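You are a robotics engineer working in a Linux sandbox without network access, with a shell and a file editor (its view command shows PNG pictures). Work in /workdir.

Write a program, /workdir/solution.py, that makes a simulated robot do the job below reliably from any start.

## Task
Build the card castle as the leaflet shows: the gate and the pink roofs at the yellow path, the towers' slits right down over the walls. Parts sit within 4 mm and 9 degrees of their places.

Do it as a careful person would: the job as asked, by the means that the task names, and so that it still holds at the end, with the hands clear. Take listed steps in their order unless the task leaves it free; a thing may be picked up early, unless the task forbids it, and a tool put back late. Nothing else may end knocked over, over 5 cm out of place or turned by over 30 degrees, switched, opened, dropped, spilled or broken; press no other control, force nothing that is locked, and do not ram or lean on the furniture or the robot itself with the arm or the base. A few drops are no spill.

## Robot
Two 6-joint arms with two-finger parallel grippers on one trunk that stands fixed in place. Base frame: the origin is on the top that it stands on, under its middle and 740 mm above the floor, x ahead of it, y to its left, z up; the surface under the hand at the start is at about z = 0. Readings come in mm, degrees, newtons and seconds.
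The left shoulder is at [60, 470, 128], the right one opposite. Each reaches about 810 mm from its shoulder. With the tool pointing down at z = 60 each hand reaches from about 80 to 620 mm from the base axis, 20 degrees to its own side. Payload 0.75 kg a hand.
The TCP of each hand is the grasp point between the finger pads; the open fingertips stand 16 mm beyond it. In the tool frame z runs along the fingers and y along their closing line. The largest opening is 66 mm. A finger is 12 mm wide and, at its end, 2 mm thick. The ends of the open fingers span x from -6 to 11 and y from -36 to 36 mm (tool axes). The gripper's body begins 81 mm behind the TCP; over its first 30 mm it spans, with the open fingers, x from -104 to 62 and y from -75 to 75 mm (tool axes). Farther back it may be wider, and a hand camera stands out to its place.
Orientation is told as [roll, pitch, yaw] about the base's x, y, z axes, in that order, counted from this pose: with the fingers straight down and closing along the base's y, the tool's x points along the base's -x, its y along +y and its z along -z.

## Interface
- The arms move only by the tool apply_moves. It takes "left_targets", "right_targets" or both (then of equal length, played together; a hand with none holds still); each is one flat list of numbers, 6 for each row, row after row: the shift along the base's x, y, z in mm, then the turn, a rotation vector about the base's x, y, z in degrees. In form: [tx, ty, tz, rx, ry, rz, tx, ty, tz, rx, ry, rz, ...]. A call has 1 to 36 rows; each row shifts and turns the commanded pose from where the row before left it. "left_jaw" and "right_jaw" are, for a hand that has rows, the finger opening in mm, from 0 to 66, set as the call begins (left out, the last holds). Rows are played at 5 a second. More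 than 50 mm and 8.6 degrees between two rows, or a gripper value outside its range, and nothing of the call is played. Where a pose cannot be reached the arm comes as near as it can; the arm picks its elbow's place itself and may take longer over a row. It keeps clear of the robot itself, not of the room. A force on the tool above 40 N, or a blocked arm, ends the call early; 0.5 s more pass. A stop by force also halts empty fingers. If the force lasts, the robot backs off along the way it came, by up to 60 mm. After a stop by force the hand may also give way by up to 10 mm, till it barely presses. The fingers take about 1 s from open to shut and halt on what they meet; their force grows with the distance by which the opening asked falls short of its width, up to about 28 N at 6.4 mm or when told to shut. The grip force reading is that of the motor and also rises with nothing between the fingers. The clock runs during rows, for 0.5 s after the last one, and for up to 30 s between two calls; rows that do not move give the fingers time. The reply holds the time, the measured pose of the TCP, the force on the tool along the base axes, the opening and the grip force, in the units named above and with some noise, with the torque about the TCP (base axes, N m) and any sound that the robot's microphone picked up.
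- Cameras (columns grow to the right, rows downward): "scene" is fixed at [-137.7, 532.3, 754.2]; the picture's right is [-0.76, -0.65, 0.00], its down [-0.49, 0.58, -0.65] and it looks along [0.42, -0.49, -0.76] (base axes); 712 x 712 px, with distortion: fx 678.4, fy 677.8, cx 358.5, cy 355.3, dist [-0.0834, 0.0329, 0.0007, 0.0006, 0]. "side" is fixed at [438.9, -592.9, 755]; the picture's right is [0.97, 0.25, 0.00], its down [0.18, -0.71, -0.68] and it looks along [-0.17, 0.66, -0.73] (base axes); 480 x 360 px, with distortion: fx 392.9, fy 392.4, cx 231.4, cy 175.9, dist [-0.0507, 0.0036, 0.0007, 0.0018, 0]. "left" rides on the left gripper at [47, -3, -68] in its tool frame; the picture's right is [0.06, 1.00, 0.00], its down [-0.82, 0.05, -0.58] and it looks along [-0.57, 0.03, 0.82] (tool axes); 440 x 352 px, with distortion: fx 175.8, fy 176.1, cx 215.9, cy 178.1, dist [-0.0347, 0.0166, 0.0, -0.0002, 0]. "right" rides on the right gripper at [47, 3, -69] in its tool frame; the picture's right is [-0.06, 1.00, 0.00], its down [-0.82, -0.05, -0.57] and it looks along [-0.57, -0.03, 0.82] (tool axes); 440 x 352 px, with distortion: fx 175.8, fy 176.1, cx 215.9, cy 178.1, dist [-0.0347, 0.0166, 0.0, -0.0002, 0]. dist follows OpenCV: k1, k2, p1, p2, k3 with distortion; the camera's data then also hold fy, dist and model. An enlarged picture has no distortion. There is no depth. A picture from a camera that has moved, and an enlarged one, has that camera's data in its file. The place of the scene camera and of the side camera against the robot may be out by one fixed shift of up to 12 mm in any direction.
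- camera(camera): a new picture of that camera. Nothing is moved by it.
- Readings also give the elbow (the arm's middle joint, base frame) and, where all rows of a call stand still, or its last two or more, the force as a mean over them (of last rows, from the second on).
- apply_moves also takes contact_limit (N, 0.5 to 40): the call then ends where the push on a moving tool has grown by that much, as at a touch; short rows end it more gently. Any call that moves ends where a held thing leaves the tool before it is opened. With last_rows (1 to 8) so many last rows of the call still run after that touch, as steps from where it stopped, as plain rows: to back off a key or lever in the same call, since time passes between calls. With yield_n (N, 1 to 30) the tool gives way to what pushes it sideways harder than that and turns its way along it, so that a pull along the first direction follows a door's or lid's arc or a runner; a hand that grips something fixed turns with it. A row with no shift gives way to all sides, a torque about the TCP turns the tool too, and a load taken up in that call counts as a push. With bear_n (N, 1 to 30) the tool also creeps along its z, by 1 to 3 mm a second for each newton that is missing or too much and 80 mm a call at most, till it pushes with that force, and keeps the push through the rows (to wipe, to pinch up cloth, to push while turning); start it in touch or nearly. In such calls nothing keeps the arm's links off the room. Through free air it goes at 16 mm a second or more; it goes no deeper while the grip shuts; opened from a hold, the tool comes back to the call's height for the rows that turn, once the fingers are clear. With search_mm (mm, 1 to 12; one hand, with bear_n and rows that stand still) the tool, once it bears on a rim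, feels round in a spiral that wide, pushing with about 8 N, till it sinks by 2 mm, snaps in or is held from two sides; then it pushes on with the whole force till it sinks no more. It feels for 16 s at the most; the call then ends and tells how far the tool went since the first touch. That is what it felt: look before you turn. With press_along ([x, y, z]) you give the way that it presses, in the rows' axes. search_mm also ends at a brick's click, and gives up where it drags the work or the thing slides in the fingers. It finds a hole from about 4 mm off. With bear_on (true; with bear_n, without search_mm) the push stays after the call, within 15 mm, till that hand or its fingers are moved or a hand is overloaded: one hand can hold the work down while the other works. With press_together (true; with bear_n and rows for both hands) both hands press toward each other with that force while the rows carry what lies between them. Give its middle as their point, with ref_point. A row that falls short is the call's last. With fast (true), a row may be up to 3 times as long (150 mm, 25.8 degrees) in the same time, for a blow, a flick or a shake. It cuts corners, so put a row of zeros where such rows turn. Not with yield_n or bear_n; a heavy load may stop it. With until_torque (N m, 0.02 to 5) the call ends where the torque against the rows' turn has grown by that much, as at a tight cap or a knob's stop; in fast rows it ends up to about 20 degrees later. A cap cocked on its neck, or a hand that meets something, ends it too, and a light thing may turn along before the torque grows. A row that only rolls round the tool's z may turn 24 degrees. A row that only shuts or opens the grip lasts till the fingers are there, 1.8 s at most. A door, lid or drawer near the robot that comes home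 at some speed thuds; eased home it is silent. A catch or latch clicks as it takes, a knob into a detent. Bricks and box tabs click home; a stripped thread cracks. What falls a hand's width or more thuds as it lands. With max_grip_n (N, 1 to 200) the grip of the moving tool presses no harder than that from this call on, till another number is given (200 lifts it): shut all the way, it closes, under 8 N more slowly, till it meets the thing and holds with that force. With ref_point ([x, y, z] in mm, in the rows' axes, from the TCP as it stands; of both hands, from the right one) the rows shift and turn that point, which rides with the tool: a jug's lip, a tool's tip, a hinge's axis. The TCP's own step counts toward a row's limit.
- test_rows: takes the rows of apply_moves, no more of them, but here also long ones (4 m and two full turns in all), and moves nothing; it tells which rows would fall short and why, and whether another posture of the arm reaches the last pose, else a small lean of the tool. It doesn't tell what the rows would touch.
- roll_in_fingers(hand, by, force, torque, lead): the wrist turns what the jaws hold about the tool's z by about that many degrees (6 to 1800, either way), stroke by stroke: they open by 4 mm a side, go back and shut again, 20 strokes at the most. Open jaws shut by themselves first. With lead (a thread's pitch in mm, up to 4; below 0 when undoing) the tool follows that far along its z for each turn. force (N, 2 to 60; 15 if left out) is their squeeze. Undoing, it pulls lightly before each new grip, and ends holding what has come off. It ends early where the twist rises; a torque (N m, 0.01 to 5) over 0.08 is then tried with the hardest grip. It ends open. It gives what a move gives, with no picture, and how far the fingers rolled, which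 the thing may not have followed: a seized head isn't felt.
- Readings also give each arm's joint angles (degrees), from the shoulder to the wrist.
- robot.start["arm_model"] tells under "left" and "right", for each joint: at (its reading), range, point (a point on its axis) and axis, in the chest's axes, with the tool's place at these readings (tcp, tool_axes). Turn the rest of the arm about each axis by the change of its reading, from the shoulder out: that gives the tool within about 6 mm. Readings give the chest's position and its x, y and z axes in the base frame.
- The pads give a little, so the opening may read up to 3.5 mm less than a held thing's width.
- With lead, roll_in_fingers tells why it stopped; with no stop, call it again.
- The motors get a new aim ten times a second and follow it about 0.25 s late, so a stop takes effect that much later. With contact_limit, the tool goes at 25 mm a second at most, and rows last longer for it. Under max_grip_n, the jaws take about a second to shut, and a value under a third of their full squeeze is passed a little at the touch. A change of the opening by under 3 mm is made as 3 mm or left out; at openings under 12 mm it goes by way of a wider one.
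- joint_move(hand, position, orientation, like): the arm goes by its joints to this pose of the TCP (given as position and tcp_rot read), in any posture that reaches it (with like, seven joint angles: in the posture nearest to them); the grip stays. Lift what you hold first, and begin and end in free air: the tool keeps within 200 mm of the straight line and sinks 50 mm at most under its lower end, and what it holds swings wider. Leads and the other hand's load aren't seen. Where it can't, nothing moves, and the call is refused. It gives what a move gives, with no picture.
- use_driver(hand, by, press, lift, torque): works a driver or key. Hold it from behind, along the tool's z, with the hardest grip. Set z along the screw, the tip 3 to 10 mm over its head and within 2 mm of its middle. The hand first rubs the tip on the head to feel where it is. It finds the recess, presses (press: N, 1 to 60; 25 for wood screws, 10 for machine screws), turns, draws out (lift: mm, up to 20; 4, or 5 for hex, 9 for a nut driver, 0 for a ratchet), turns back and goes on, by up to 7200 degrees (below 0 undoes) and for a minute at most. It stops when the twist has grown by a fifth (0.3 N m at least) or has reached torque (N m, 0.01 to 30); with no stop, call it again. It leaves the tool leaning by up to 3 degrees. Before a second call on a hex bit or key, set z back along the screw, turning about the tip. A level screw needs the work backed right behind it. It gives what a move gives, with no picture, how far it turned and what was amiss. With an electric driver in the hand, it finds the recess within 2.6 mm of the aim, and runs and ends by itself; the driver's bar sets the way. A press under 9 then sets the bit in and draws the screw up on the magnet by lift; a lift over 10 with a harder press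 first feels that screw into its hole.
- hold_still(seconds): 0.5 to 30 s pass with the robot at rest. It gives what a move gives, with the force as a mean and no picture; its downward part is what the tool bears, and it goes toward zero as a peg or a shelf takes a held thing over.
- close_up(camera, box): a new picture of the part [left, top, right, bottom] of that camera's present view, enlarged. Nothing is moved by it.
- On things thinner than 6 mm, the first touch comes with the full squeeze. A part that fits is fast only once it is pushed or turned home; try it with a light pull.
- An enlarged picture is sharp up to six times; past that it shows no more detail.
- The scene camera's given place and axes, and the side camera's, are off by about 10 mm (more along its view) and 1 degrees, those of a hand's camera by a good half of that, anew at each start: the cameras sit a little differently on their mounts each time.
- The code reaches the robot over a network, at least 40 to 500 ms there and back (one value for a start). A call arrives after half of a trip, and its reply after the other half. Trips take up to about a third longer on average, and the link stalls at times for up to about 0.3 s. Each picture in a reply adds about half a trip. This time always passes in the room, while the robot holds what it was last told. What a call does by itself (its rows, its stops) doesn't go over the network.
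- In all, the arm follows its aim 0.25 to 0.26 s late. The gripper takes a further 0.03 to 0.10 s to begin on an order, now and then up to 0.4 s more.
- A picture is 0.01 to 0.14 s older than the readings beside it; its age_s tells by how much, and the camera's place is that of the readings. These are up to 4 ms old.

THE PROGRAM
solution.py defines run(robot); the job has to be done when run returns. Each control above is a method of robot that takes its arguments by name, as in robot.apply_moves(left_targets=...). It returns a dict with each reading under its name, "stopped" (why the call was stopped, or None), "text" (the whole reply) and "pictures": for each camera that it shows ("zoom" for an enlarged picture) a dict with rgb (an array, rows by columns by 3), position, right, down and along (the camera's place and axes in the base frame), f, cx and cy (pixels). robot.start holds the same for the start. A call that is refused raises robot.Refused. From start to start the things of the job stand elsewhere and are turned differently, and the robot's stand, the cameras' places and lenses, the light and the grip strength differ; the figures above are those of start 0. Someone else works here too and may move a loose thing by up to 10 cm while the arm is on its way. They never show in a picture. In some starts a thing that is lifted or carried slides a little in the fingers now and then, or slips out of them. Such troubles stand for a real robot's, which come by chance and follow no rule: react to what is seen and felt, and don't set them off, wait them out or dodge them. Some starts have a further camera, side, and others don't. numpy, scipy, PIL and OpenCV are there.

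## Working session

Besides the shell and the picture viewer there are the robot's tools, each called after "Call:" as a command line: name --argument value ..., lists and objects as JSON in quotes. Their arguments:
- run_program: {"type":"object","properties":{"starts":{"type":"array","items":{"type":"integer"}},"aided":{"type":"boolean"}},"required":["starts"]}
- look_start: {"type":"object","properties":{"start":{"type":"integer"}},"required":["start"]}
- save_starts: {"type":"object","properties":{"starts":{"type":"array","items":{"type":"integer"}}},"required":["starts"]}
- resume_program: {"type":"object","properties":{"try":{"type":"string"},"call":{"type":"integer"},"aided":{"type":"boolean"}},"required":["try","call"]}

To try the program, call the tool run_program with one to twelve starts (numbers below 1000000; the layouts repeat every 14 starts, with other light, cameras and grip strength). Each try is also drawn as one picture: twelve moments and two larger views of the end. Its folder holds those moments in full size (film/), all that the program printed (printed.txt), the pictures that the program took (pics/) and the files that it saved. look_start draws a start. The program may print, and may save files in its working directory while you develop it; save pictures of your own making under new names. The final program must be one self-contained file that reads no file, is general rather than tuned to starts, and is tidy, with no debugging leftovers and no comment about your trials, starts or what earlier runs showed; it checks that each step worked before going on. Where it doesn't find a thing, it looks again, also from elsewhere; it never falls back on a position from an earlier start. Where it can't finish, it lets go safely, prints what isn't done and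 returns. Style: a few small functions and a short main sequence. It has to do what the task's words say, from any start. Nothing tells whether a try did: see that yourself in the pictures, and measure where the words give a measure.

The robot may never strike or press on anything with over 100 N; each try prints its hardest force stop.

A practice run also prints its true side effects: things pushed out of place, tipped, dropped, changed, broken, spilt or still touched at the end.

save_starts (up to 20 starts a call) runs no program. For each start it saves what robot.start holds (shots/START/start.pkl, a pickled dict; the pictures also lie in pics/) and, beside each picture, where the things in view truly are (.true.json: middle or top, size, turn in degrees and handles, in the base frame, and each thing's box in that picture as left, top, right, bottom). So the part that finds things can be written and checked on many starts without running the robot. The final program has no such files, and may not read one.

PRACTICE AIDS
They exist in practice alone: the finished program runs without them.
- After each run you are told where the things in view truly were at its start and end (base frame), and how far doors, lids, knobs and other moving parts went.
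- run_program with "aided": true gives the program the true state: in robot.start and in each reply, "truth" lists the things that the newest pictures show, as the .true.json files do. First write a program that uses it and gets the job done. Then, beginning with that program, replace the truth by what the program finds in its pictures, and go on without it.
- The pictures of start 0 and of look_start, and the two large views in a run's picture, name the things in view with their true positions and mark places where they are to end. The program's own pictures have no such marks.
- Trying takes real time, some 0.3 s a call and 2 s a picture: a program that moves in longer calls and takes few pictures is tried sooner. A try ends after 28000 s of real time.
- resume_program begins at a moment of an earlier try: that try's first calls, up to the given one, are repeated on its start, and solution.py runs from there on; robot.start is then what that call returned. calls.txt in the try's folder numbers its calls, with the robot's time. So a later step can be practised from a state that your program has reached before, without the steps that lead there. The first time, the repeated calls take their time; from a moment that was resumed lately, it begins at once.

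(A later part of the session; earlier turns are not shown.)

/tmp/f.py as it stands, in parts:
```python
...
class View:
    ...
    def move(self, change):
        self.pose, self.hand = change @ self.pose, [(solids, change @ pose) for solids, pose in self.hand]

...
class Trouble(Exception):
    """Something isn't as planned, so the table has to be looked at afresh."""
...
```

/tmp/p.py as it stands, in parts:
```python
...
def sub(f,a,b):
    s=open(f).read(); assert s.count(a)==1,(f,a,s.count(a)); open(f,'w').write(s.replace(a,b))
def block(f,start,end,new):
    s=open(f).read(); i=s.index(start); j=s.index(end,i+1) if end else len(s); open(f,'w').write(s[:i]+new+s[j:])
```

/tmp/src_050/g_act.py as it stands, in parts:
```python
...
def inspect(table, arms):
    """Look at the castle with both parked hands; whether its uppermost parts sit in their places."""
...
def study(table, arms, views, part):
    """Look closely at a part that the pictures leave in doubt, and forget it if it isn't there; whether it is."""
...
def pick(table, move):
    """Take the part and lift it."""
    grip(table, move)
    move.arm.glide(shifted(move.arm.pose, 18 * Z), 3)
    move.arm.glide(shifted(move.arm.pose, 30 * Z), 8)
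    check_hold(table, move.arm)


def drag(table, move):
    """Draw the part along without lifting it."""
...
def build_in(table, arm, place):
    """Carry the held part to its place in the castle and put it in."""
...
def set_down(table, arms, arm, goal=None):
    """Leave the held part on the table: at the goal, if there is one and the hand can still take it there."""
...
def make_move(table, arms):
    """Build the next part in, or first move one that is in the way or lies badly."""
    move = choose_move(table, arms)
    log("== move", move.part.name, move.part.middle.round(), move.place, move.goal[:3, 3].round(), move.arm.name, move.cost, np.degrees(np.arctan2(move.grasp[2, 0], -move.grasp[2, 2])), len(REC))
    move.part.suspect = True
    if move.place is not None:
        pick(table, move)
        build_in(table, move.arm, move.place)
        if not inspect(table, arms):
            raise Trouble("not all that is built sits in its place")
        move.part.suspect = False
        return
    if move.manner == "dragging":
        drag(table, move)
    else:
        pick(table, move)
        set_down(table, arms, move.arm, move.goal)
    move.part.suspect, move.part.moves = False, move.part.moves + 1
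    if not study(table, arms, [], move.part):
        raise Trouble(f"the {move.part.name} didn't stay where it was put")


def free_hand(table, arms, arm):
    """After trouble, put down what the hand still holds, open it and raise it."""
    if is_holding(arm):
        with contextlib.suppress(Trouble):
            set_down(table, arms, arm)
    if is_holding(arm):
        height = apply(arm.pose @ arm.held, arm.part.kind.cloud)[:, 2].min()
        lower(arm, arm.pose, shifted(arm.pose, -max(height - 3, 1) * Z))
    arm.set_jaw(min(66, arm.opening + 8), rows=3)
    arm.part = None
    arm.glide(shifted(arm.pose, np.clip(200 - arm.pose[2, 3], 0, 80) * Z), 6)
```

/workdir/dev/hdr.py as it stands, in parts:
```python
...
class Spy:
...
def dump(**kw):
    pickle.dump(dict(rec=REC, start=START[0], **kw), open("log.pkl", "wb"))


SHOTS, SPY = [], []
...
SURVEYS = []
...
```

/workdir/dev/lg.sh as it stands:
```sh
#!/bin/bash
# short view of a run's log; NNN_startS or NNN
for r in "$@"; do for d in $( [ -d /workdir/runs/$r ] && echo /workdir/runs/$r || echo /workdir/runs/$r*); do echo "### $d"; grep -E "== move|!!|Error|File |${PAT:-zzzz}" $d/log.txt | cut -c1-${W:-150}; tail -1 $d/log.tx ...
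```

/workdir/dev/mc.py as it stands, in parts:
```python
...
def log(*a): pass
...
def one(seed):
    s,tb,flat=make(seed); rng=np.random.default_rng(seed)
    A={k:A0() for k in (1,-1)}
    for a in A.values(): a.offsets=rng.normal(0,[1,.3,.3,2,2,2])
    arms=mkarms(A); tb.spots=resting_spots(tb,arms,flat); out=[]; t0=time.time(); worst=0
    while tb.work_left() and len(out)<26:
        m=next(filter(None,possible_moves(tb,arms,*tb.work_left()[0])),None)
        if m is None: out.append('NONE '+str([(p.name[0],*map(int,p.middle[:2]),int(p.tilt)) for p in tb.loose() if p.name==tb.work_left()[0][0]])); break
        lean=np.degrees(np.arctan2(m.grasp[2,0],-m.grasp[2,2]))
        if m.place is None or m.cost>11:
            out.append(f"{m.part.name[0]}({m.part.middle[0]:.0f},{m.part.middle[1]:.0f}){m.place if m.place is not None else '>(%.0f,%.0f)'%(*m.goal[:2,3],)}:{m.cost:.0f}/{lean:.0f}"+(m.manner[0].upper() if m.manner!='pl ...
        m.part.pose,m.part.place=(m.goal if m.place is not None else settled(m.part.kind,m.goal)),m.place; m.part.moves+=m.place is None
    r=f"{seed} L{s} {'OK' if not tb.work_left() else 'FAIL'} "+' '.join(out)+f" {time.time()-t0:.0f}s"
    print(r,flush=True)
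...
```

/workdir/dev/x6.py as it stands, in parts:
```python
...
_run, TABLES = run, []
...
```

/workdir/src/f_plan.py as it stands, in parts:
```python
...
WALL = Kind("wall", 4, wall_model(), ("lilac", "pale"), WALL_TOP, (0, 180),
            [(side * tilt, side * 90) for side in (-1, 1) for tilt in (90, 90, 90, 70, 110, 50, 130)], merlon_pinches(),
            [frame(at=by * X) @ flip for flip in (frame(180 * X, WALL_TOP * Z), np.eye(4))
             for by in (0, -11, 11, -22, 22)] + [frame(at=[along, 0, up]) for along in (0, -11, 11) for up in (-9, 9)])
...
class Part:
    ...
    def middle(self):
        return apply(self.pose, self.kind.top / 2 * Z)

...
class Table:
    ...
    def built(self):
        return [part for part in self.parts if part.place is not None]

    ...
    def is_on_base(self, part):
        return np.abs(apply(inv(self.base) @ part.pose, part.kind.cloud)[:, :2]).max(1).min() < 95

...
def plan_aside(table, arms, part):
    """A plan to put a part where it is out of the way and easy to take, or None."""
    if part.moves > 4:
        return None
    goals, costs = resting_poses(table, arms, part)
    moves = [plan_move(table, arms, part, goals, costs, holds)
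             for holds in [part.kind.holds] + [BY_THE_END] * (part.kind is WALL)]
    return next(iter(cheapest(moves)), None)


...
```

```bash
cd /workdir; python3 - <<'EOF'
exec(open('/tmp/p.py').read())
f='src/g_act.py'
block(f,'''    move.part.suspect = True
    if move.place is not None:''','''def free_hand(''','''    move.part.suspect = True
    if move.manner == "dragging":
        drag(table, move)
    elif move.place is None:
        pick(table, move)
        set_down(table, arms, move.arm, move.goal)
    else:
        pick(table, move)
        build_in(table, move.arm, move.place)
    move.part.suspect, move.part.moves = False, move.part.moves + 1
    if move.place is None and not study(table, arms, [], move.part):
        raise Trouble(f"the {move.part.name} didn't stay where it was put")
    if move.place is not None and not inspect(table, arms):
        raise Trouble("not all that is built sits in its place")


''')
sub('src/f_plan.py','    if part.moves > 4:\n','    if part.moves > 5:\n')
EOF
tail -32 src/g_act.py | head -22; sed -i 's/m.part.moves+=m.place is None/m.part.moves+=1/' dev/mc.py; OMP_NUM_THREADS=1 python3 dev/mc.py "[55,17]"
cat > dev/x14.py <<'EOF'


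# harness: the arm at the rack is barred from the far side's slot
_plan_move = plan_move


def plan_move(table, arms, part, goals, extra=0.0, holds=None):
    if part.kind is WALL and part.racked and len(goals) == 2:
        side = np.sign(part.middle[1])
        if (goals[0][1, 3] - table.base[1, 3]) * side < -40:
            return None
    return _plan_move(table, arms, part, goals, extra, holds)


_pa = plan_aside
def plan_aside(table, arms, part):
    return _pa(table, arms, part) if table.is_on_base(part) else None


class _Enough(BaseException):
    pass


_make_move = make_move
def make_move(table, arms):
    if len(table.built()) >= 4:
        raise _Enough()
    _make_move(table, arms)


def run(robot):
    try:
        _run(Spy(robot))
    except _Enough:
        print("enough built")
    except BaseException:
        import traceback; log(traceback.format_exc()); print(traceback.format_exc())
    dump(shots=SHOTS, surveys=SURVEYS)
EOF
dev/mk.sh dev/x6.py dev/x14.py
```

```text
def make_move(table, arms):
    """Build the next part in, or first move one that is in the way or lies badly."""
    move = choose_move(table, arms)
    log("== move", move.part.name, move.part.middle.round(), move.place, move.goal[:3, 3].round(), move.arm.name, move.cost, np.degrees(np.arctan2(move.grasp[2, 0], -move.grasp[2, 2])), len(REC))
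    move.part.suspect = True
    if move.manner == "dragging":
        drag(table, move)
    elif move.place is None:
        pick(table, move)
        set_down(table, arms, move.arm, move.goal)
    else:
        pick(table, move)
        build_in(table, move.arm, move.place)
    move.part.suspect, move.part.moves = False, move.part.moves + 1
    if move.place is None and not study(table, arms, [], move.part):
        raise Trouble(f"the {move.part.name} didn't stay where it was put")
    if move.place is not None and not inspect(table, arms):
        raise Trouble("not all that is built sits in its place")


def free_hand(table, arms, arm):
55 L20 OK t(187,210)>(288,384):0/-20 t(196,328)>(366,468):0/-20 26s
17 L13 FAIL t(366,93)>(396,-384):9/-55L p(17,-226)>(240,-282):2/-40 p(127,-308)>(342,-450):1/-15 NONE [('b', -7, -340, 1)] 79s
2099 solution.py
```

Call:
run_program --starts '[6]' --aided true

```text
start 6: the program ran to its end; ended at 571 s after 321 calls; force stops 0; side effects: none; picture: runs/054_start6/film.png
truly, at the start (base frame, mm): castle base middle [166.0, 26.0, 10.0], turned -90.0 degrees; gate wall middle [74.0, 264.0, 38.0], turned -90.0 degrees; slit tower middle [217.0, 312.0, 54.0], turned 156.0 degrees; pink tower roof middle [20.0, -148.0, 39.0], turned -84.0 degrees; castle wall middle [119.0, 264.0, 38.0], turned -90.0 degrees; slit tower middle [209.0, 192.0, 54.0], turned -135.0 degrees; pink tower roof middle [140.0, -248.0, 39.0], turned 82.0 degrees; castle wall middle [164.0, 264.0, 38.0], turned -90.0 degrees; slit tower middle [258.0, -146.0, 54.0], turned 157.0 degrees; blue tower roof middle [16.0, -285.0, 36.0], turned 112.0 degrees; castle wall middle [29.0, 265.0, 38.0], turned -90.0 degrees; slit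 tower middle [256.0, -259.0, 54.0], turned -142.0 degrees; blue tower roof middle [153.0, -163.0, 39.0], turned 82.0 degrees; tower board middle [147.0, -205.0, 3.0], turned -98.0 degrees; coin chute middle [330.0, -645.0, 46.0], turned 180.0 degrees; wall board middle [144.0, 264.0, 10.0], turned -90.0 degrees
truly, at the end (base frame, mm): castle base middle [166.0, 26.0, 10.0], turned -90.0 degrees; gate wall middle [97.0, 25.0, 44.0], turned -90.0 degrees; slit tower middle [217.0, 312.0, 54.0], turned 156.0 degrees; pink tower roof middle [20.0, -148.0, 39.0], turned -84.0 degrees; castle wall middle [166.0, -39.0, 44.0], turned 180.0 degrees; slit tower middle [209.0, 192.0, 54.0], turned -135.0 degrees; pink tower roof middle [140.0, -248.0, 39.0], turned 82.0 degrees; castle wall middle [231.0, 26.0, 44.0], turned -90.0 degrees; slit tower middle [258.0, -146.0, 54.0], turned 157.0 degrees; blue tower roof middle [16.0, -285.0, 36.0], turned 112.0 degrees; castle wall middle [167.0, 90.0, 44.0], turned 0.0 degrees; slit tower middle [256.0, -259.0, 54.0], turned -142.0 degrees; blue tower roof middle [153.0, -163.0, 39.0], turned 82.0 degrees; castle leaflet middle [455.0, 47.0, 133.0], turned -78.0 degrees; wall board middle [144.0, 264.0, 10.0], turned -90.0 degrees; tower board middle [147.0, -205.0, 3.0], turned -98.0 degrees
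enough built
```

```bash
cd /workdir; dev/lg.sh 054
```

```text
### /workdir/runs/054_start6
  141 == move gate [ 67. 263.  39.] 0 [96. 26. 12.] left 1.72 -40.0 130
  181 == move wall [111. 265.  39.] 2 [225.  25.  14.] left 0.06 -25.0 168
  207 == move wall [ 22. 264.  42.] 3 [160.  90.  13.] left 2.17 -35.0 206
  235 == move wall [225.  25.  45.] 1 [161. -40.  13.] right 4.33 -25.0 244
  265 == move wall [156. 264.  39.] 2 [226.  25.  14.] left 1.43 -5.0 285
  288    built gate 0 [ 0.45  0.77  0.07  8.87  0.09 -0.02] ([97.0, 25.0, 44.0], -90.0, 9)
```

```bash
cd /workdir && python3 dev/final.py /tmp/f.py && wc /tmp/f.py && sed -n 1,520p /tmp/f.py
```

```text
1966 lines
  1965  13168 101661 /tmp/f.py
import contextlib
import itertools

import cv2
import numpy as np
from scipy.ndimage import gaussian_filter, map_coordinates
from scipy.optimize import least_squares
from scipy.spatial import ConvexHull, cKDTree
from scipy.spatial.transform import Rotation

# ---------------------------------------------------------------- geometry (mm, degrees)

X, Y, Z = np.eye(3)


def unit(v):
    return v / np.maximum(np.linalg.norm(v, axis=-1, keepdims=True), 1e-9)


def frame(turn=(0, 0, 0), at=(0, 0, 0)):
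    """A 4 x 4 pose from a rotation (matrix or rotation vector) and a place."""
    T = np.eye(4)
    T[:3, :3] = turn if np.ndim(turn) == 2 else cv2.Rodrigues(np.radians(np.asarray(turn, float)))[0]
    T[:3, 3] = at
    return T


def inv(T):
    return np.linalg.inv(T)


def apply(T, points):
    return np.asarray(points, float) @ T[:3, :3].T + T[:3, 3]


def shifted(T, by):
    return frame(at=by) @ T


def gap(A, B):
    """The shift and the rotation vector that take pose A to pose B."""
    turn = Rotation.from_matrix(B[:3, :3] @ A[:3, :3].T).as_rotvec(degrees=True)
    return np.r_[B[:3, 3] - A[:3, 3], turn]


def nudged(T, step):
    return frame(frame(step[3:])[:3, :3] @ T[:3, :3], T[:3, 3] + step[:3])


def angle(a, b):
    return np.degrees(np.arccos(np.clip(unit(a) @ unit(b), -1, 1)))


def heading(v):
    return np.degrees(np.arctan2(v[1], v[0]))


def wrap(a):
    return (a + 180) % 360 - 180


def grid(*axes):
    return np.stack(np.meshgrid(*axes, indexing="ij"), -1).reshape(-1, len(axes)).astype(float)


# ---------------------------------------------------------------- pictures and colours

# Each paint is a stretch in the plane of log(red / green), log(blue / green), with a spread.
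PAINTS = {
    "green": ((-0.25, -0.17), (-0.42, -0.32), 0.08),
    "wood": ((0.13, -0.20), (0.28, -0.48), 0.08),
    "yellow": ((0.14, -0.55), (0.25, -1.00), 0.08),
    "white": ((0.03, -0.01), (0.08, -0.08), 0.045),
    "rim": ((0.01, -0.02), (0.10, -0.06), 0.07),
    "table": ((0.00, 0.03), (-0.02, 0.08), 0.03),
    "lilac": ((0.13, 0.04), (0.13, 0.15), 0.05),
    "pale": ((0.04, 0.04), (0.07, 0.15), 0.035),
    "grey": ((-0.03, -0.06), (0.04, 0.12), 0.07),
    "purple": ((0.15, 0.38), (0.42, 0.90), 0.10),
    "pink": ((0.50, 0.26), (0.95, 0.48), 0.11),
    "blue": ((-0.38, 0.22), (-0.75, 0.38), 0.11),
    "hole": ((0.05, -0.10), (0.30, -0.50), 0.12),
    "black": ((0.00, 0.00), (0.03, 0.00), 0.12),
}
NAMES = list(PAINTS)


def likeness(colour, paint):
    """How much like the paint (0 to 1) colours of [log brightness, two tints] are."""
    start, end, spread = PAINTS[paint]
    way = np.subtract(end, start, dtype=np.float32)
    off = colour[..., 1:] - np.float32(start)
    off = off - np.clip(off @ way / (way @ way), 0, 1)[..., None] * way
    light = colour[..., 0]
    glare = np.clip((light - 5.2) / 0.25, 0, 1)  # it washes tints out
    fitting = np.clip((4.45 - light if paint in ("hole", "black") else light - 3.6) / 0.4, 0, 1)
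    fitting = fitting * {"table": 1 - glare, "pale": glare}.get(paint, 1)
    spread = spread + 0.04 * glare * (paint not in ("lilac", "pale"))
    return np.exp(-(off ** 2).sum(-1) / (2 * spread ** 2)) * fitting


class View:
    """A picture, its lens, and the camera's pose."""

    def __init__(self, picture, pose=None, cast=(0, 0)):
        rgb = cv2.GaussianBlur(picture["rgb"].astype(np.float32), (0, 0), 0.6) + 8
        log = np.log(rgb)
        self.colour = np.dstack([np.log(rgb.mean(2)), log[..., 0] - log[..., 1] - cast[0],
                                 log[..., 2] - log[..., 1] - cast[1]]).astype(np.float32)
        self.size = np.array(rgb.shape[1::-1])
        self.focal = np.array([picture["f"], picture.get("fy", picture["f"])])
        self.centre = np.array([picture["cx"], picture["cy"]])
        self.dist = np.array(picture.get("dist", np.zeros(5)), float)
        axes = np.array([picture["right"], picture["down"], picture["along"]]).T
        self.pose = frame(Rotation.from_matrix(axes).as_matrix(), picture["position"]) if pose is None else pose
        self.hand = []

    @property
    def eye(self):
        return self.pose[:3, 3]

    def move(self, change):
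        self.pose, self.hand = change @ self.pose, [(solids, change @ pose) for solids, pose in self.hand]

    def project(self, points):
        local = (points - self.eye) @ self.pose[:3, :3]
        flat = np.clip(local[..., :2] / np.maximum(local[..., 2:], 1e-3), -2, 2)
        x, y = flat[..., 0], flat[..., 1]
        k1, k2, p1, p2, _ = self.dist
        rr = x * x + y * y
        swell = 1 + rr * (k1 + rr * k2)
        bent = np.stack([x * swell + 2 * p1 * x * y + p2 * (rr + 2 * x * x),
                         y * swell + 2 * p2 * x * y + p1 * (rr + 2 * y * y)], -1)
        return bent * self.focal + self.centre

    def rays(self, pixels):
        flat = ((pixels - self.centre) / self.focal).reshape(-1, 1, 2)
        flat = cv2.undistortPoints(flat, np.eye(3), self.dist).reshape(-1, 2)
        return unit(np.c_[flat, np.ones(len(flat))] @ self.pose[:3, :3].T)

    def holds(self, pixels, margin=2):
        return ((pixels > margin) & (pixels < self.size - 1 - margin)).all(-1)

    def sample(self, pixels, image=None):
        image = self.colour if image is None else image
        flat = pixels.astype(np.float32).reshape(-1, 2)
        flat = np.r_[flat, np.zeros((-len(flat) % 1024, 2), np.float32)].reshape(-1, 1024, 2)
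        got = cv2.remap(image, flat, None, cv2.INTER_LINEAR, borderMode=cv2.BORDER_REPLICATE)
        return got.reshape(-1, *image.shape[2:])[:pixels.size // 2].reshape(pixels.shape[:-1] + image.shape[2:])


# ---------------------------------------------------------------- models made of convex solids

class Solid:
    """The convex hull of some corners in one paint, with points strung along its edges."""

    def __init__(self, paint, corners, traced=True, spacing=3.0):
        corners = np.asarray(corners, float)
        hull = ConvexHull(corners)
        self.paint, self.corners = NAMES.index(paint), corners[hull.vertices]
        self.planes = np.unique(hull.equations.round(5), axis=0)
        self.middle = self.corners.mean(0)
        self.radius = np.linalg.norm(self.corners - self.middle, axis=1).max()
        edges = []
        for face, others in enumerate(hull.neighbors if traced else []):
            for k, other in enumerate(others):
                normals = hull.equations[[face, other], :3]
                if face < other and normals[0] @ normals[1] < 0.99999:
                    a, b = corners[np.delete(hull.simplices[face], k)]
                    length = np.linalg.norm(b - a)
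                    count = int(np.ceil(length / spacing)) if length > 0.6 else 0
                    edges += [[a + (b - a) * (i + 0.5) / count, (b - a) / length, *normals] for i in range(count)]
        self.edges = np.array(edges).reshape(-1, 4, 3)

    def depth(self, eye, rays):
        """How far each ray from the eye runs before it enters the solid."""
        slope = rays @ self.planes[:, :3].T
        cross = -(self.planes[:, :3] @ eye + self.planes[:, 3]) / np.where(slope == 0, 1e-12, slope)
        enter = np.where(slope < 0, cross, 0).max(1)
        return np.where(enter < np.where(slope >= 0, cross, np.inf).min(1), enter, np.inf)


def outside(planes, points):
    """About how far points lie outside a convex shape; below zero inside it."""
    return (points @ planes[:, :3].T + planes[:, 3]).max(-1)


def cast_rays(scene, eye, rays):
    """The solid that each ray meets first in a scene of (solids, pose): its number and its paint."""
    nearest, number, paint = np.full(len(rays), np.inf), np.full(len(rays), -1), np.full(len(rays), -1)
    count = 0
    for solids, pose in scene:
        local_eye, local_rays = (eye - pose[:3, 3]) @ pose[:3, :3], rays @ pose[:3, :3]
        middles = np.array([solid.middle for solid in solids]) - local_eye
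        spare = (middles ** 2).sum(1) - [solid.radius ** 2 for solid in solids]
        passing = (middles @ local_rays.T) ** 2 > spare[:, None]
        for k in np.flatnonzero(passing.any(1)):
            near = np.flatnonzero(passing[k])
            depth = solids[k].depth(local_eye, local_rays[near])
            hit = near[depth < nearest[near]]
            nearest[hit], number[hit], paint[hit] = depth[depth < nearest[near]], count + k, solids[k].paint
        count += len(solids)
    return number, paint


def outline(view, solids, pose, others=()):
    """The model's visible outline points: place, outward direction in the picture, paint inside and outside."""
    eye, rows, owners = apply(inv(pose), view.eye), [], []
    for number, solid in enumerate(solids):
        facing = np.einsum("ijk,ik->ij", solid.edges[:, 2:], eye - solid.edges[:, 0])
        rows.append(solid.edges[facing[:, 0] * facing[:, 1] < 0])
        owners += [number] * len(rows[-1])
    rows, owners = np.concatenate(rows), np.array(owners, int)
    points = apply(pose, rows[:, 0])
    pixels = view.project(points)
    along = unit(view.project(apply(pose, rows[:, 0] + 0.1 * rows[:, 1])) - pixels)
    out = along[:, ::-1] * [1, -1]
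    bulge = view.project(apply(pose, rows[:, 0] + 0.1 * unit(rows[:, 2] + rows[:, 3]))) - pixels
    out *= np.sign((bulge * out).sum(1))[:, None]
    keep = np.flatnonzero(view.holds(pixels, 4))
    keep = keep[np.unique((pixels[keep] // 2.5) @ [1, 1000], return_index=True)[1]]
    if not len(keep):
        return rows[keep, 0], out[keep], owners[keep], owners[keep]
    scene = [(solids, pose), *others, *view.hand]
    rays = view.rays(np.r_[pixels[keep] - 1.2 * out[keep], pixels[keep] + 1.5 * out[keep]])
    number, paint = (a.reshape(2, -1) for a in cast_rays(scene, view.eye, rays))
    seen = (number[0] == owners[keep]) & (paint[0] != paint[1]) & (paint[1] != NAMES.index("black"))
    return rows[keep[seen], 0], out[keep[seen]], paint[0, seen], paint[1, seen]


def edge_offsets(view, pixels, out, inside, outside, reach):
    """Across each outline point, the best few colour steps: their offsets in pixels and their merits."""
    steps = np.arange(-reach - 3, reach + 3.1, 0.5)
    lines = pixels[:, None] + steps[None, :, None] * out[:, None]
    side = (out[:, ::-1] * [1, -1])[:, None]
    colour = sum(view.sample(lines + k * side) for k in (-1, 0, 1)) / 3
    own, next_to = np.zeros(colour.shape[:2]), np.full(colour.shape[:2], 1.0)
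    for paint in set(inside) | set(outside[outside >= 0]):
        for like, lines_of in ((own, inside == paint), (next_to, outside == paint)):
            like[lines_of] = likeness(colour[lines_of], NAMES[paint])
            if NAMES[paint] == "lilac":  # strong light bleaches it, and green light off the base turns it grey
                like[lines_of] = np.max([like[lines_of], likeness(colour[lines_of], "pale"),
                                         0.55 * likeness(colour[lines_of], "grey")], axis=0)
            if NAMES[paint] == "hole":  # light may fall into it
                light = colour[lines_of, :, 0]
                like[lines_of] = np.maximum(like[lines_of], np.clip(2 * (light.max(1)[:, None] - light) - 0.2, 0, 0.7))
    linear = np.exp(colour[..., :1] + np.dstack([colour[..., 1], 0 * colour[..., 1], colour[..., 2]])
                    - colour[..., 1:].sum(-1, keepdims=True) / 3)
    rise = np.linalg.norm(linear[:, 7:-5] - linear[:, 5:-7], axis=-1)
    step = np.linalg.norm((colour[:, 9:-3] - colour[:, 3:-9]) * [1, 2.5, 2.5], axis=-1)
    before, after = np.maximum(own[:, :-12], own[:, 2:-10]), np.minimum(own[:, 12:], own[:, 10:-2])
    beyond = np.maximum(next_to[:, 12:], next_to[:, 10:-2])
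    merit = np.clip(step / 0.3 - 0.15, 0, 1) * before * (1 - 0.75 * after) * (0.4 + 0.6 * beyond)
    merit *= view.holds(lines[:, 6:-6], 1)
    low, top, high = rise[:, :-2], rise[:, 1:-1], rise[:, 2:]
    merit = merit[:, 1:-1] * ((top >= low) & (top > high))
    place = steps[7:-7] + 0.25 * np.clip((high - low) / np.maximum(2 * top - low - high, 1e-6), -1, 1)
    best = np.argsort(-merit, axis=1)[:, :3]
    return np.take_along_axis(place, best, 1), np.take_along_axis(merit, best, 1)


class Fit:
    """A fitted pose, the share of its outline that was found, their number and how firmly they fix it."""

    def __init__(self, pose, share=0.0, count=0, firmness=np.zeros((6, 6))):
        self.pose, self.share, self.count, self.firmness = pose, share, count, firmness

    def merit(self):
        return self.count * self.share


def pixel_rates(view, points, out, origin):
    """How far outline points move outward in the picture for each mm and degree that the model moves."""
    moved = view.project(points[:, None] + 0.01 * np.eye(3)) - view.project(points)[:, None]
    shift = np.einsum("ijk,ik->ij", moved, out) / 0.01
    return np.c_[shift, np.radians(np.cross(points - origin, shift))]


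def fit_model(views, solids, guess, doubt, others=(), reaches=(8, 4, 3), start=None):
    """Move a model onto its edges in the pictures; doubt is the guess's spread in mm and degrees."""
    prior = np.diag(1 / np.square(doubt, dtype=float)) if np.ndim(doubt) == 1 else doubt
    pose, result = guess if start is None else start, Fit(guess)
    for reach in reaches:
        marks = []
        for view in views:
            points, out, inside, outside = outline(view, solids, pose, others)
            if len(points):
                pixels = view.project(apply(pose, points))
                offsets, merits = edge_offsets(view, pixels, out, inside, outside, reach)
                marks.append((view, points, out, offsets + (pixels * out).sum(1)[:, None], merits))
        if not marks:
            return Fit(guess)
        merits = np.concatenate([m[4] for m in marks])
        for width in np.geomspace(reach * 0.7, max(0.6, reach * 0.2), 6):
            misses = np.concatenate([found - (view.project(apply(pose, points)) * out).sum(1)[:, None]
                                     for view, points, out, found, _ in marks])
            rates = np.concatenate([pixel_rates(view, apply(pose, points), out, pose[:3, 3])
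                                    for view, points, out, _, _ in marks])
            weights = merits / (1 + (misses / width) ** 2) ** 2
            best = np.arange(len(misses)), weights.argmax(1)
            trust = weights[best] * 0.3 / max(1, width) ** 2
            firmness = rates.T @ (rates * trust[:, None])
            pull = rates.T @ (trust * misses[best]) + prior @ gap(pose, guess)
            pose = nudged(pose, np.linalg.solve(firmness + prior, pull))
        good = (np.abs(misses[best]) < 1.2) & (merits[best] > 0.15)
        result = Fit(pose, good.mean(), good.sum(), firmness)
    return result


# ---------------------------------------------------------------- the shapes of the kit and of the fingers

FLOOR, PITCH = 12.0, 65.0  # the base plate's top; how far slots and discs lie from its middle
WALL_SHOULDER, WALL_TOP = 55.0, 64.0
TOWER_RADIUS, TOWER_BORE, TOWER_TOP, SLIT_TOP = 22.0, 20.5, 95.0, 56.3
BOARD, RACK_PITCH = 6.0, 45.0  # the boards' top; how far apart the walls stand in their rack
ROOF_RADIUS, ROOF_PLUG, ROOF_TOP = 26.0, 8.2, 65.0


def rings(*levels, count=32):
    """The corners of circles round z, each given as radius and height."""
    turn = np.linspace(0, 2 * np.pi, count, endpoint=False)
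    return np.concatenate([np.c_[r * np.cos(turn), r * np.sin(turn), np.full(count, z)] for r, z in levels])


def slot_model(top):
    """The corners of the two rails between which a wall stands, along x."""
    rail = [(2.3, 0), (7.05, 0), (7.05, top), (3.6, top), (2.3, top - 1.3)]
    return np.array([[(x, side * y, z) for x in (-34, 34) for y, z in rail] for side in (-1, 1)])


def base_model():
    """The base, with its path toward -y."""
    film = [FLOOR, FLOOR + 0.05]
    path = [(side * x, y, z) for side in (-1, 1) for x, y in ((24, -99.6), (18, -70)) for z in film]
    solids = [Solid("green", grid([-99.6, 99.6], [-99.6, 99.6], [0, FLOOR]), spacing=4),
              Solid("white", grid([-60, 60], [-60, 60], film), spacing=4), Solid("yellow", path, traced=False)]
    disc = rings((19.6, 0), (19.6, 3.7), (17.1, 6.2)) + [PITCH, PITCH, FLOOR]
    rails = slot_model(8.2) + [0, PITCH, FLOOR]
    return solids + [Solid("wood", apply(frame(90 * k * Z), shape)) for k in range(4) for shape in (disc, *rails)]


def wall_model():
    """A wall standing along x: its two printed faces, the card between them and the card's top edges."""
    steps = [-53, -38.5, -27.5, -16.5, -5.5, 5.5, 16.5, 27.5, 38.5, 53]
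    tops = [(span, WALL_TOP if k % 2 else WALL_SHOULDER) for k, span in enumerate(zip(steps, steps[1:]))]
    blocks = [((-53, 53), (6.3, WALL_SHOULDER)), ((-44.6, 44.6), (0, 6.3))]
    blocks += [(span, (WALL_SHOULDER, top)) for span, top in tops[1::2]]
    return ([Solid("lilac", grid(span, [y - 0.02, y + 0.02], heights), spacing=2)
             for span, heights in blocks for y in (-1.5, 1.5)]
            + [Solid("rim", grid(span, [-1.48, 1.48], [top, top + 0.04]), spacing=2) for span, top in tops]
            + [Solid("rim", grid(span, [-1.48, 1.48], heights), traced=False) for span, heights in blocks])


def tower_model():
    """A standing tower with its slits toward +x and +y and its windows opposite."""
    def patch(paint, turn, corners):
        slope = max(y for y, _ in corners) / 2 / TOWER_RADIUS
        return [Solid(paint, apply(frame(turn * Z), [(TOWER_RADIUS + lift - slope * y, side * y, z) for y, z in corners
                                                     for lift in (0.2, 0.22)]), spacing=2) for side in (-1, 1)]

    solids = [Solid("white", rings((TOWER_RADIUS, 0), (TOWER_RADIUS, TOWER_TOP), count=48), spacing=2)]
    for paint, r, half in (("wood", TOWER_RADIUS, 0.03), ("hole", TOWER_BORE, 0.06)):
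        solids += [Solid(paint, rings((r, z - half), (r, z + half), count=48), spacing=2) for z in (0, TOWER_TOP)]
    for turn in (0, 90):
        solids += patch("hole", turn, [(0, 8), (2.1, 8), (2.1, SLIT_TOP), (0, SLIT_TOP)])
        solids += patch("hole", turn, [(0, 0), (4.5, 0), (2.1, 8), (0, 8)])
    for sill in (28.4, 62.6):
        arch = [(6.8 * np.cos(t), sill + 14.7 + 6.25 * np.sin(t)) for t in np.linspace(0, np.pi / 2, 5)]
        solids += patch("purple", 225, [(0, sill), (6.8, sill)] + arch)
    return solids


def roof_model(paint):
    """A standing roof: its cone, the gold band and the plug under it."""
    return [Solid(paint, rings((ROOF_RADIUS, ROOF_PLUG), (ROOF_RADIUS, 19.7), (1.2, ROOF_TOP), count=48), spacing=2),
            Solid("yellow", rings((ROOF_RADIUS + 0.1, 16.2), (ROOF_RADIUS + 0.1, 19.7), count=48), spacing=2),
            Solid("wood", rings((17, 0), (19.6, 2.6), (19.6, ROOF_PLUG)))]


def finger_model(opening, grown=0.0):
    """Both fingers in the tool frame, as far back as a hand camera sees them."""
    cuts = [(16 + grown, -1.6, 8.5, -0.08, 1.5), (-24, -15.9, 16.3, 3.9, 19.8), (-70, -30, 32, 3, 26)]
    fingers = []
    for side in (-1, 1):
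        corners = [[(x, side * (opening / 2 + y), z) for x in (low - grown, high + grown)
                    for y in (inner - grown, outer + grown)] for z, low, high, inner, outer in cuts]
        fingers += [Solid("black", corners[0] + corners[1], spacing=1.2),
                    Solid("black", corners[1] + corners[2], traced=False)]
    return fingers


def skin(solids, spacing=3.0):
    """Points all over the surface of some solids."""
    points = []
    for solid in solids:
        for triangle in solid.corners[ConvexHull(solid.corners).simplices]:
            sides = np.linalg.norm(triangle - np.roll(triangle, 1, 0), axis=1)
            a, b, c = np.roll(triangle, -sides.argmin(), 0)
            counts = (np.array([sides.max(), sides.min()]) / spacing * 1.5).astype(int) + 2
            far, across = grid(np.linspace(0, 1, counts[0]), np.linspace(0, 1, counts[1])).T[..., None]
            points.append(b + far * (a + across * (c - a) - b))
    points = np.concatenate(points)
    return points[np.unique(np.round(points / spacing) @ [1, 1e3, 1e6], return_index=True)[1]]


def hand_balls(opening):
    """Balls (x, y, z, radius) that cover the hand in the tool frame; those round its body have room to spare."""
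    balls = [(x, y, -94, 23) for x in (-6, 14) for y in range(-60, 61, 15)]
    balls += [(35, 0, -86, 14), (53, 0, -82, 21), (-55, 0, -122, 24), (-5, 0, -125, 38), (0, 0, -160, 38),
              (0, 0, -200, 44)] + [(-85, y, z, 28) for y in (-8, 8) for z in (-114, -124)]
    for back in (1, 5, 10, 17, 26, 38, 52, 68, 85):
        radius, half = min(0.75 + 0.19 * back, 12), min(5 + 0.36 * back, 30)
        balls += [(3.5 + x * (half - radius), side * (opening / 2 + min(0.75 + 0.28 * back, 14)), 16 - back, radius)
                  for x in (-1, 0, 1) for side in (-1, 1)]
    return np.array(balls, float)


BASE, RACK = base_model(), [Solid("wood", rail) for rail in slot_model(14)]
LEAFLET = [Solid("white", grid([0, 3], [-210, 210], [0, 265]) @ [X, Y, Z + 0.505 * X], spacing=8)]


# ---------------------------------------------------------------- the arms

UPPER_ARM, BEND, FOREARM, HAND = 305.9, 11.24, 300.0, 199.8
TOOL_DOWN = np.diag([-1.0, 1, -1])
JOINT_ENDS = np.array([[-76.5, -103, 3, -174.5, 0, -174.5], [174, 69.5, 177, 174.5, 125.5, 174.5]])  # of the left arm
WORKING_RANGES = np.array([[-76, -90, 28, -150, 15, -173], [64, 68, 160, 150, 124, 173]])
SAG = np.array([0, -0.4, -0.45, 0, 0, 0])  # how far a joint at rest is aimed beyond its reading


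def spin(axis, degrees):
    """Rotation matrices about x (0), y (1) or z (2)."""
    cos, sin = np.cos(np.radians(degrees)), np.sin(np.radians(degrees))
    a, b = (axis + 1) % 3, (axis + 2) % 3
    R = np.zeros(np.shape(degrees) + (3, 3))
    R[..., axis, axis], R[..., a, a], R[..., b, b], R[..., b, a], R[..., a, b] = 1, cos, cos, sin, -sin
    return R


def shoulder(side):
    return np.array([60.0, 470.0 * side, 128.0])


def tool_pose(side, joints):
    """The tool's pose for joint angles (any number of sets)."""
    q = np.moveaxis(np.asarray(joints, float), -1, 0)
    waist = spin(2, q[0])
    forearm = waist @ spin(1, q[1] + q[2])
    T = np.tile(np.eye(4), q.shape[1:] + (1, 1))
    T[..., :3, :3] = forearm @ spin(2, q[3]) @ spin(1, q[4]) @ spin(2, q[5])
    T[..., :3, 3] = (shoulder(side) + UPPER_ARM * (waist @ spin(1, q[1] + BEND))[..., 2]
                     + FOREARM * forearm[..., 2] + HAND * T[..., :3, 2])
    return T


def joint_angles(side, T):
    """The joint angles for tool poses (any number); out of reach, the arm is stretched toward them."""
    x, y, z = np.moveaxis(T[..., :3, 3] - HAND * T[..., :3, 2] - shoulder(side), -1, 0)
    reach = np.sqrt(x * x + y * y + z * z)
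    waist, slope = np.degrees(np.arctan2(y, x)), np.degrees(np.arctan2(np.hypot(x, y), z))
    upper, lower = (np.degrees(np.arccos(np.clip((a * a + reach ** 2 - b * b) / (2 * a * reach), -1, 1)))
                    for a, b in ((UPPER_ARM, FOREARM), (FOREARM, UPPER_ARM)))
    W = np.swapaxes(spin(2, waist) @ spin(1, slope + lower), -1, -2) @ T[..., :3, :3]
    wrist = np.degrees([np.arctan2(W[..., 1, 2], W[..., 0, 2]), np.arccos(np.clip(W[..., 2, 2], -1, 1)),
                        np.arctan2(W[..., 2, 1], -W[..., 2, 0])])
    return np.stack([waist, slope - upper - BEND, upper + lower + BEND, *wrist], -1)


def friction(joints):
    """By how many degrees each joint trails its aim; at the shoulder that grows with the reach."""
    reach = UPPER_ARM * np.sin(np.radians(joints[1] + BEND)) + FOREARM * np.sin(np.radians(joints[1] + joints[2]))
    return np.array([0.14, max(0.32, 0.0017 * reach), 0.32, 0.13, 0.14, 0.13])


def pointing(at, turn, lean):
    """A tool pose with the fingers down, leant about their closing line and turned about z."""
    return frame(spin(2, turn) @ spin(1, lean) @ TOOL_DOWN, at)


class Trouble(Exception):
    """Something isn't as planned, so the table has to be looked at afresh."""


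class Arm:
    """One arm with its hand camera. Poses are true ones: the readings with the joints' offsets added."""

    def __init__(self, robot, name):
        self.robot, self.name, self.side = robot, name, 1 if name == "left" else -1
        self.offsets, self.cast, self.mirror = np.zeros(6), np.zeros(2), np.array([self.side, 1, 1, 1, 1, 1])
        self.clear = None  # where its pictures show past the fingers
        self.part = self.held = self.holds = None  # what it holds, with its pose in the hand and the kind of grasp
        self.note(robot.start)
        self.camera = View(robot.start["pictures"][name])
        self.told_mount = self.mount = inv(self.read) @ self.camera.pose
        self.lens_places = []  # where each picture was told to be from, against the reading before it
        self.start_over(robot.start)

    def start_over(self, reply):
        """Have the motors aimed at the pose that a reply reads; a stop does that by itself."""
        self.told, self.sag = self.read, SAG
        if not reply.get("stopped"):
            with contextlib.suppress(self.robot.Refused):
                self.note(self.robot.joint_move(hand=self.name, position=reply[self.name + "_position"],
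                                                orientation=reply[self.name + "_tcp_rot"],
                                                like=reply[self.name + "_joint angles"]))

    def note(self, reply):
        turn = Rotation.from_euler("xyz", reply[self.name + "_tcp_rot"], degrees=True).as_matrix()
        self.read = frame(turn @ TOOL_DOWN, reply[self.name + "_position"])
        self.opening = reply[self.name + "_gripper_width"]
        self.load = reply[self.name + "_force"][2]  # how hard the hand is held up

    def note_picture(self, view):
        """Take the reading from a picture's place: the arm may have settled since its last reply."""
        self.lens_places.append((np.c_[self.read[:3, :3], np.eye(3)], view.eye - self.read[:3, 3]))
        on_tool, bias = np.linalg.lstsq(*map(np.concatenate, zip(*self.lens_places)), rcond=1e-3)[0].reshape(2, 3)
        self.read = shifted(view.pose, -bias) @ inv(frame(self.told_mount[:3, :3], on_tool))

    @property
    def joints(self):
```

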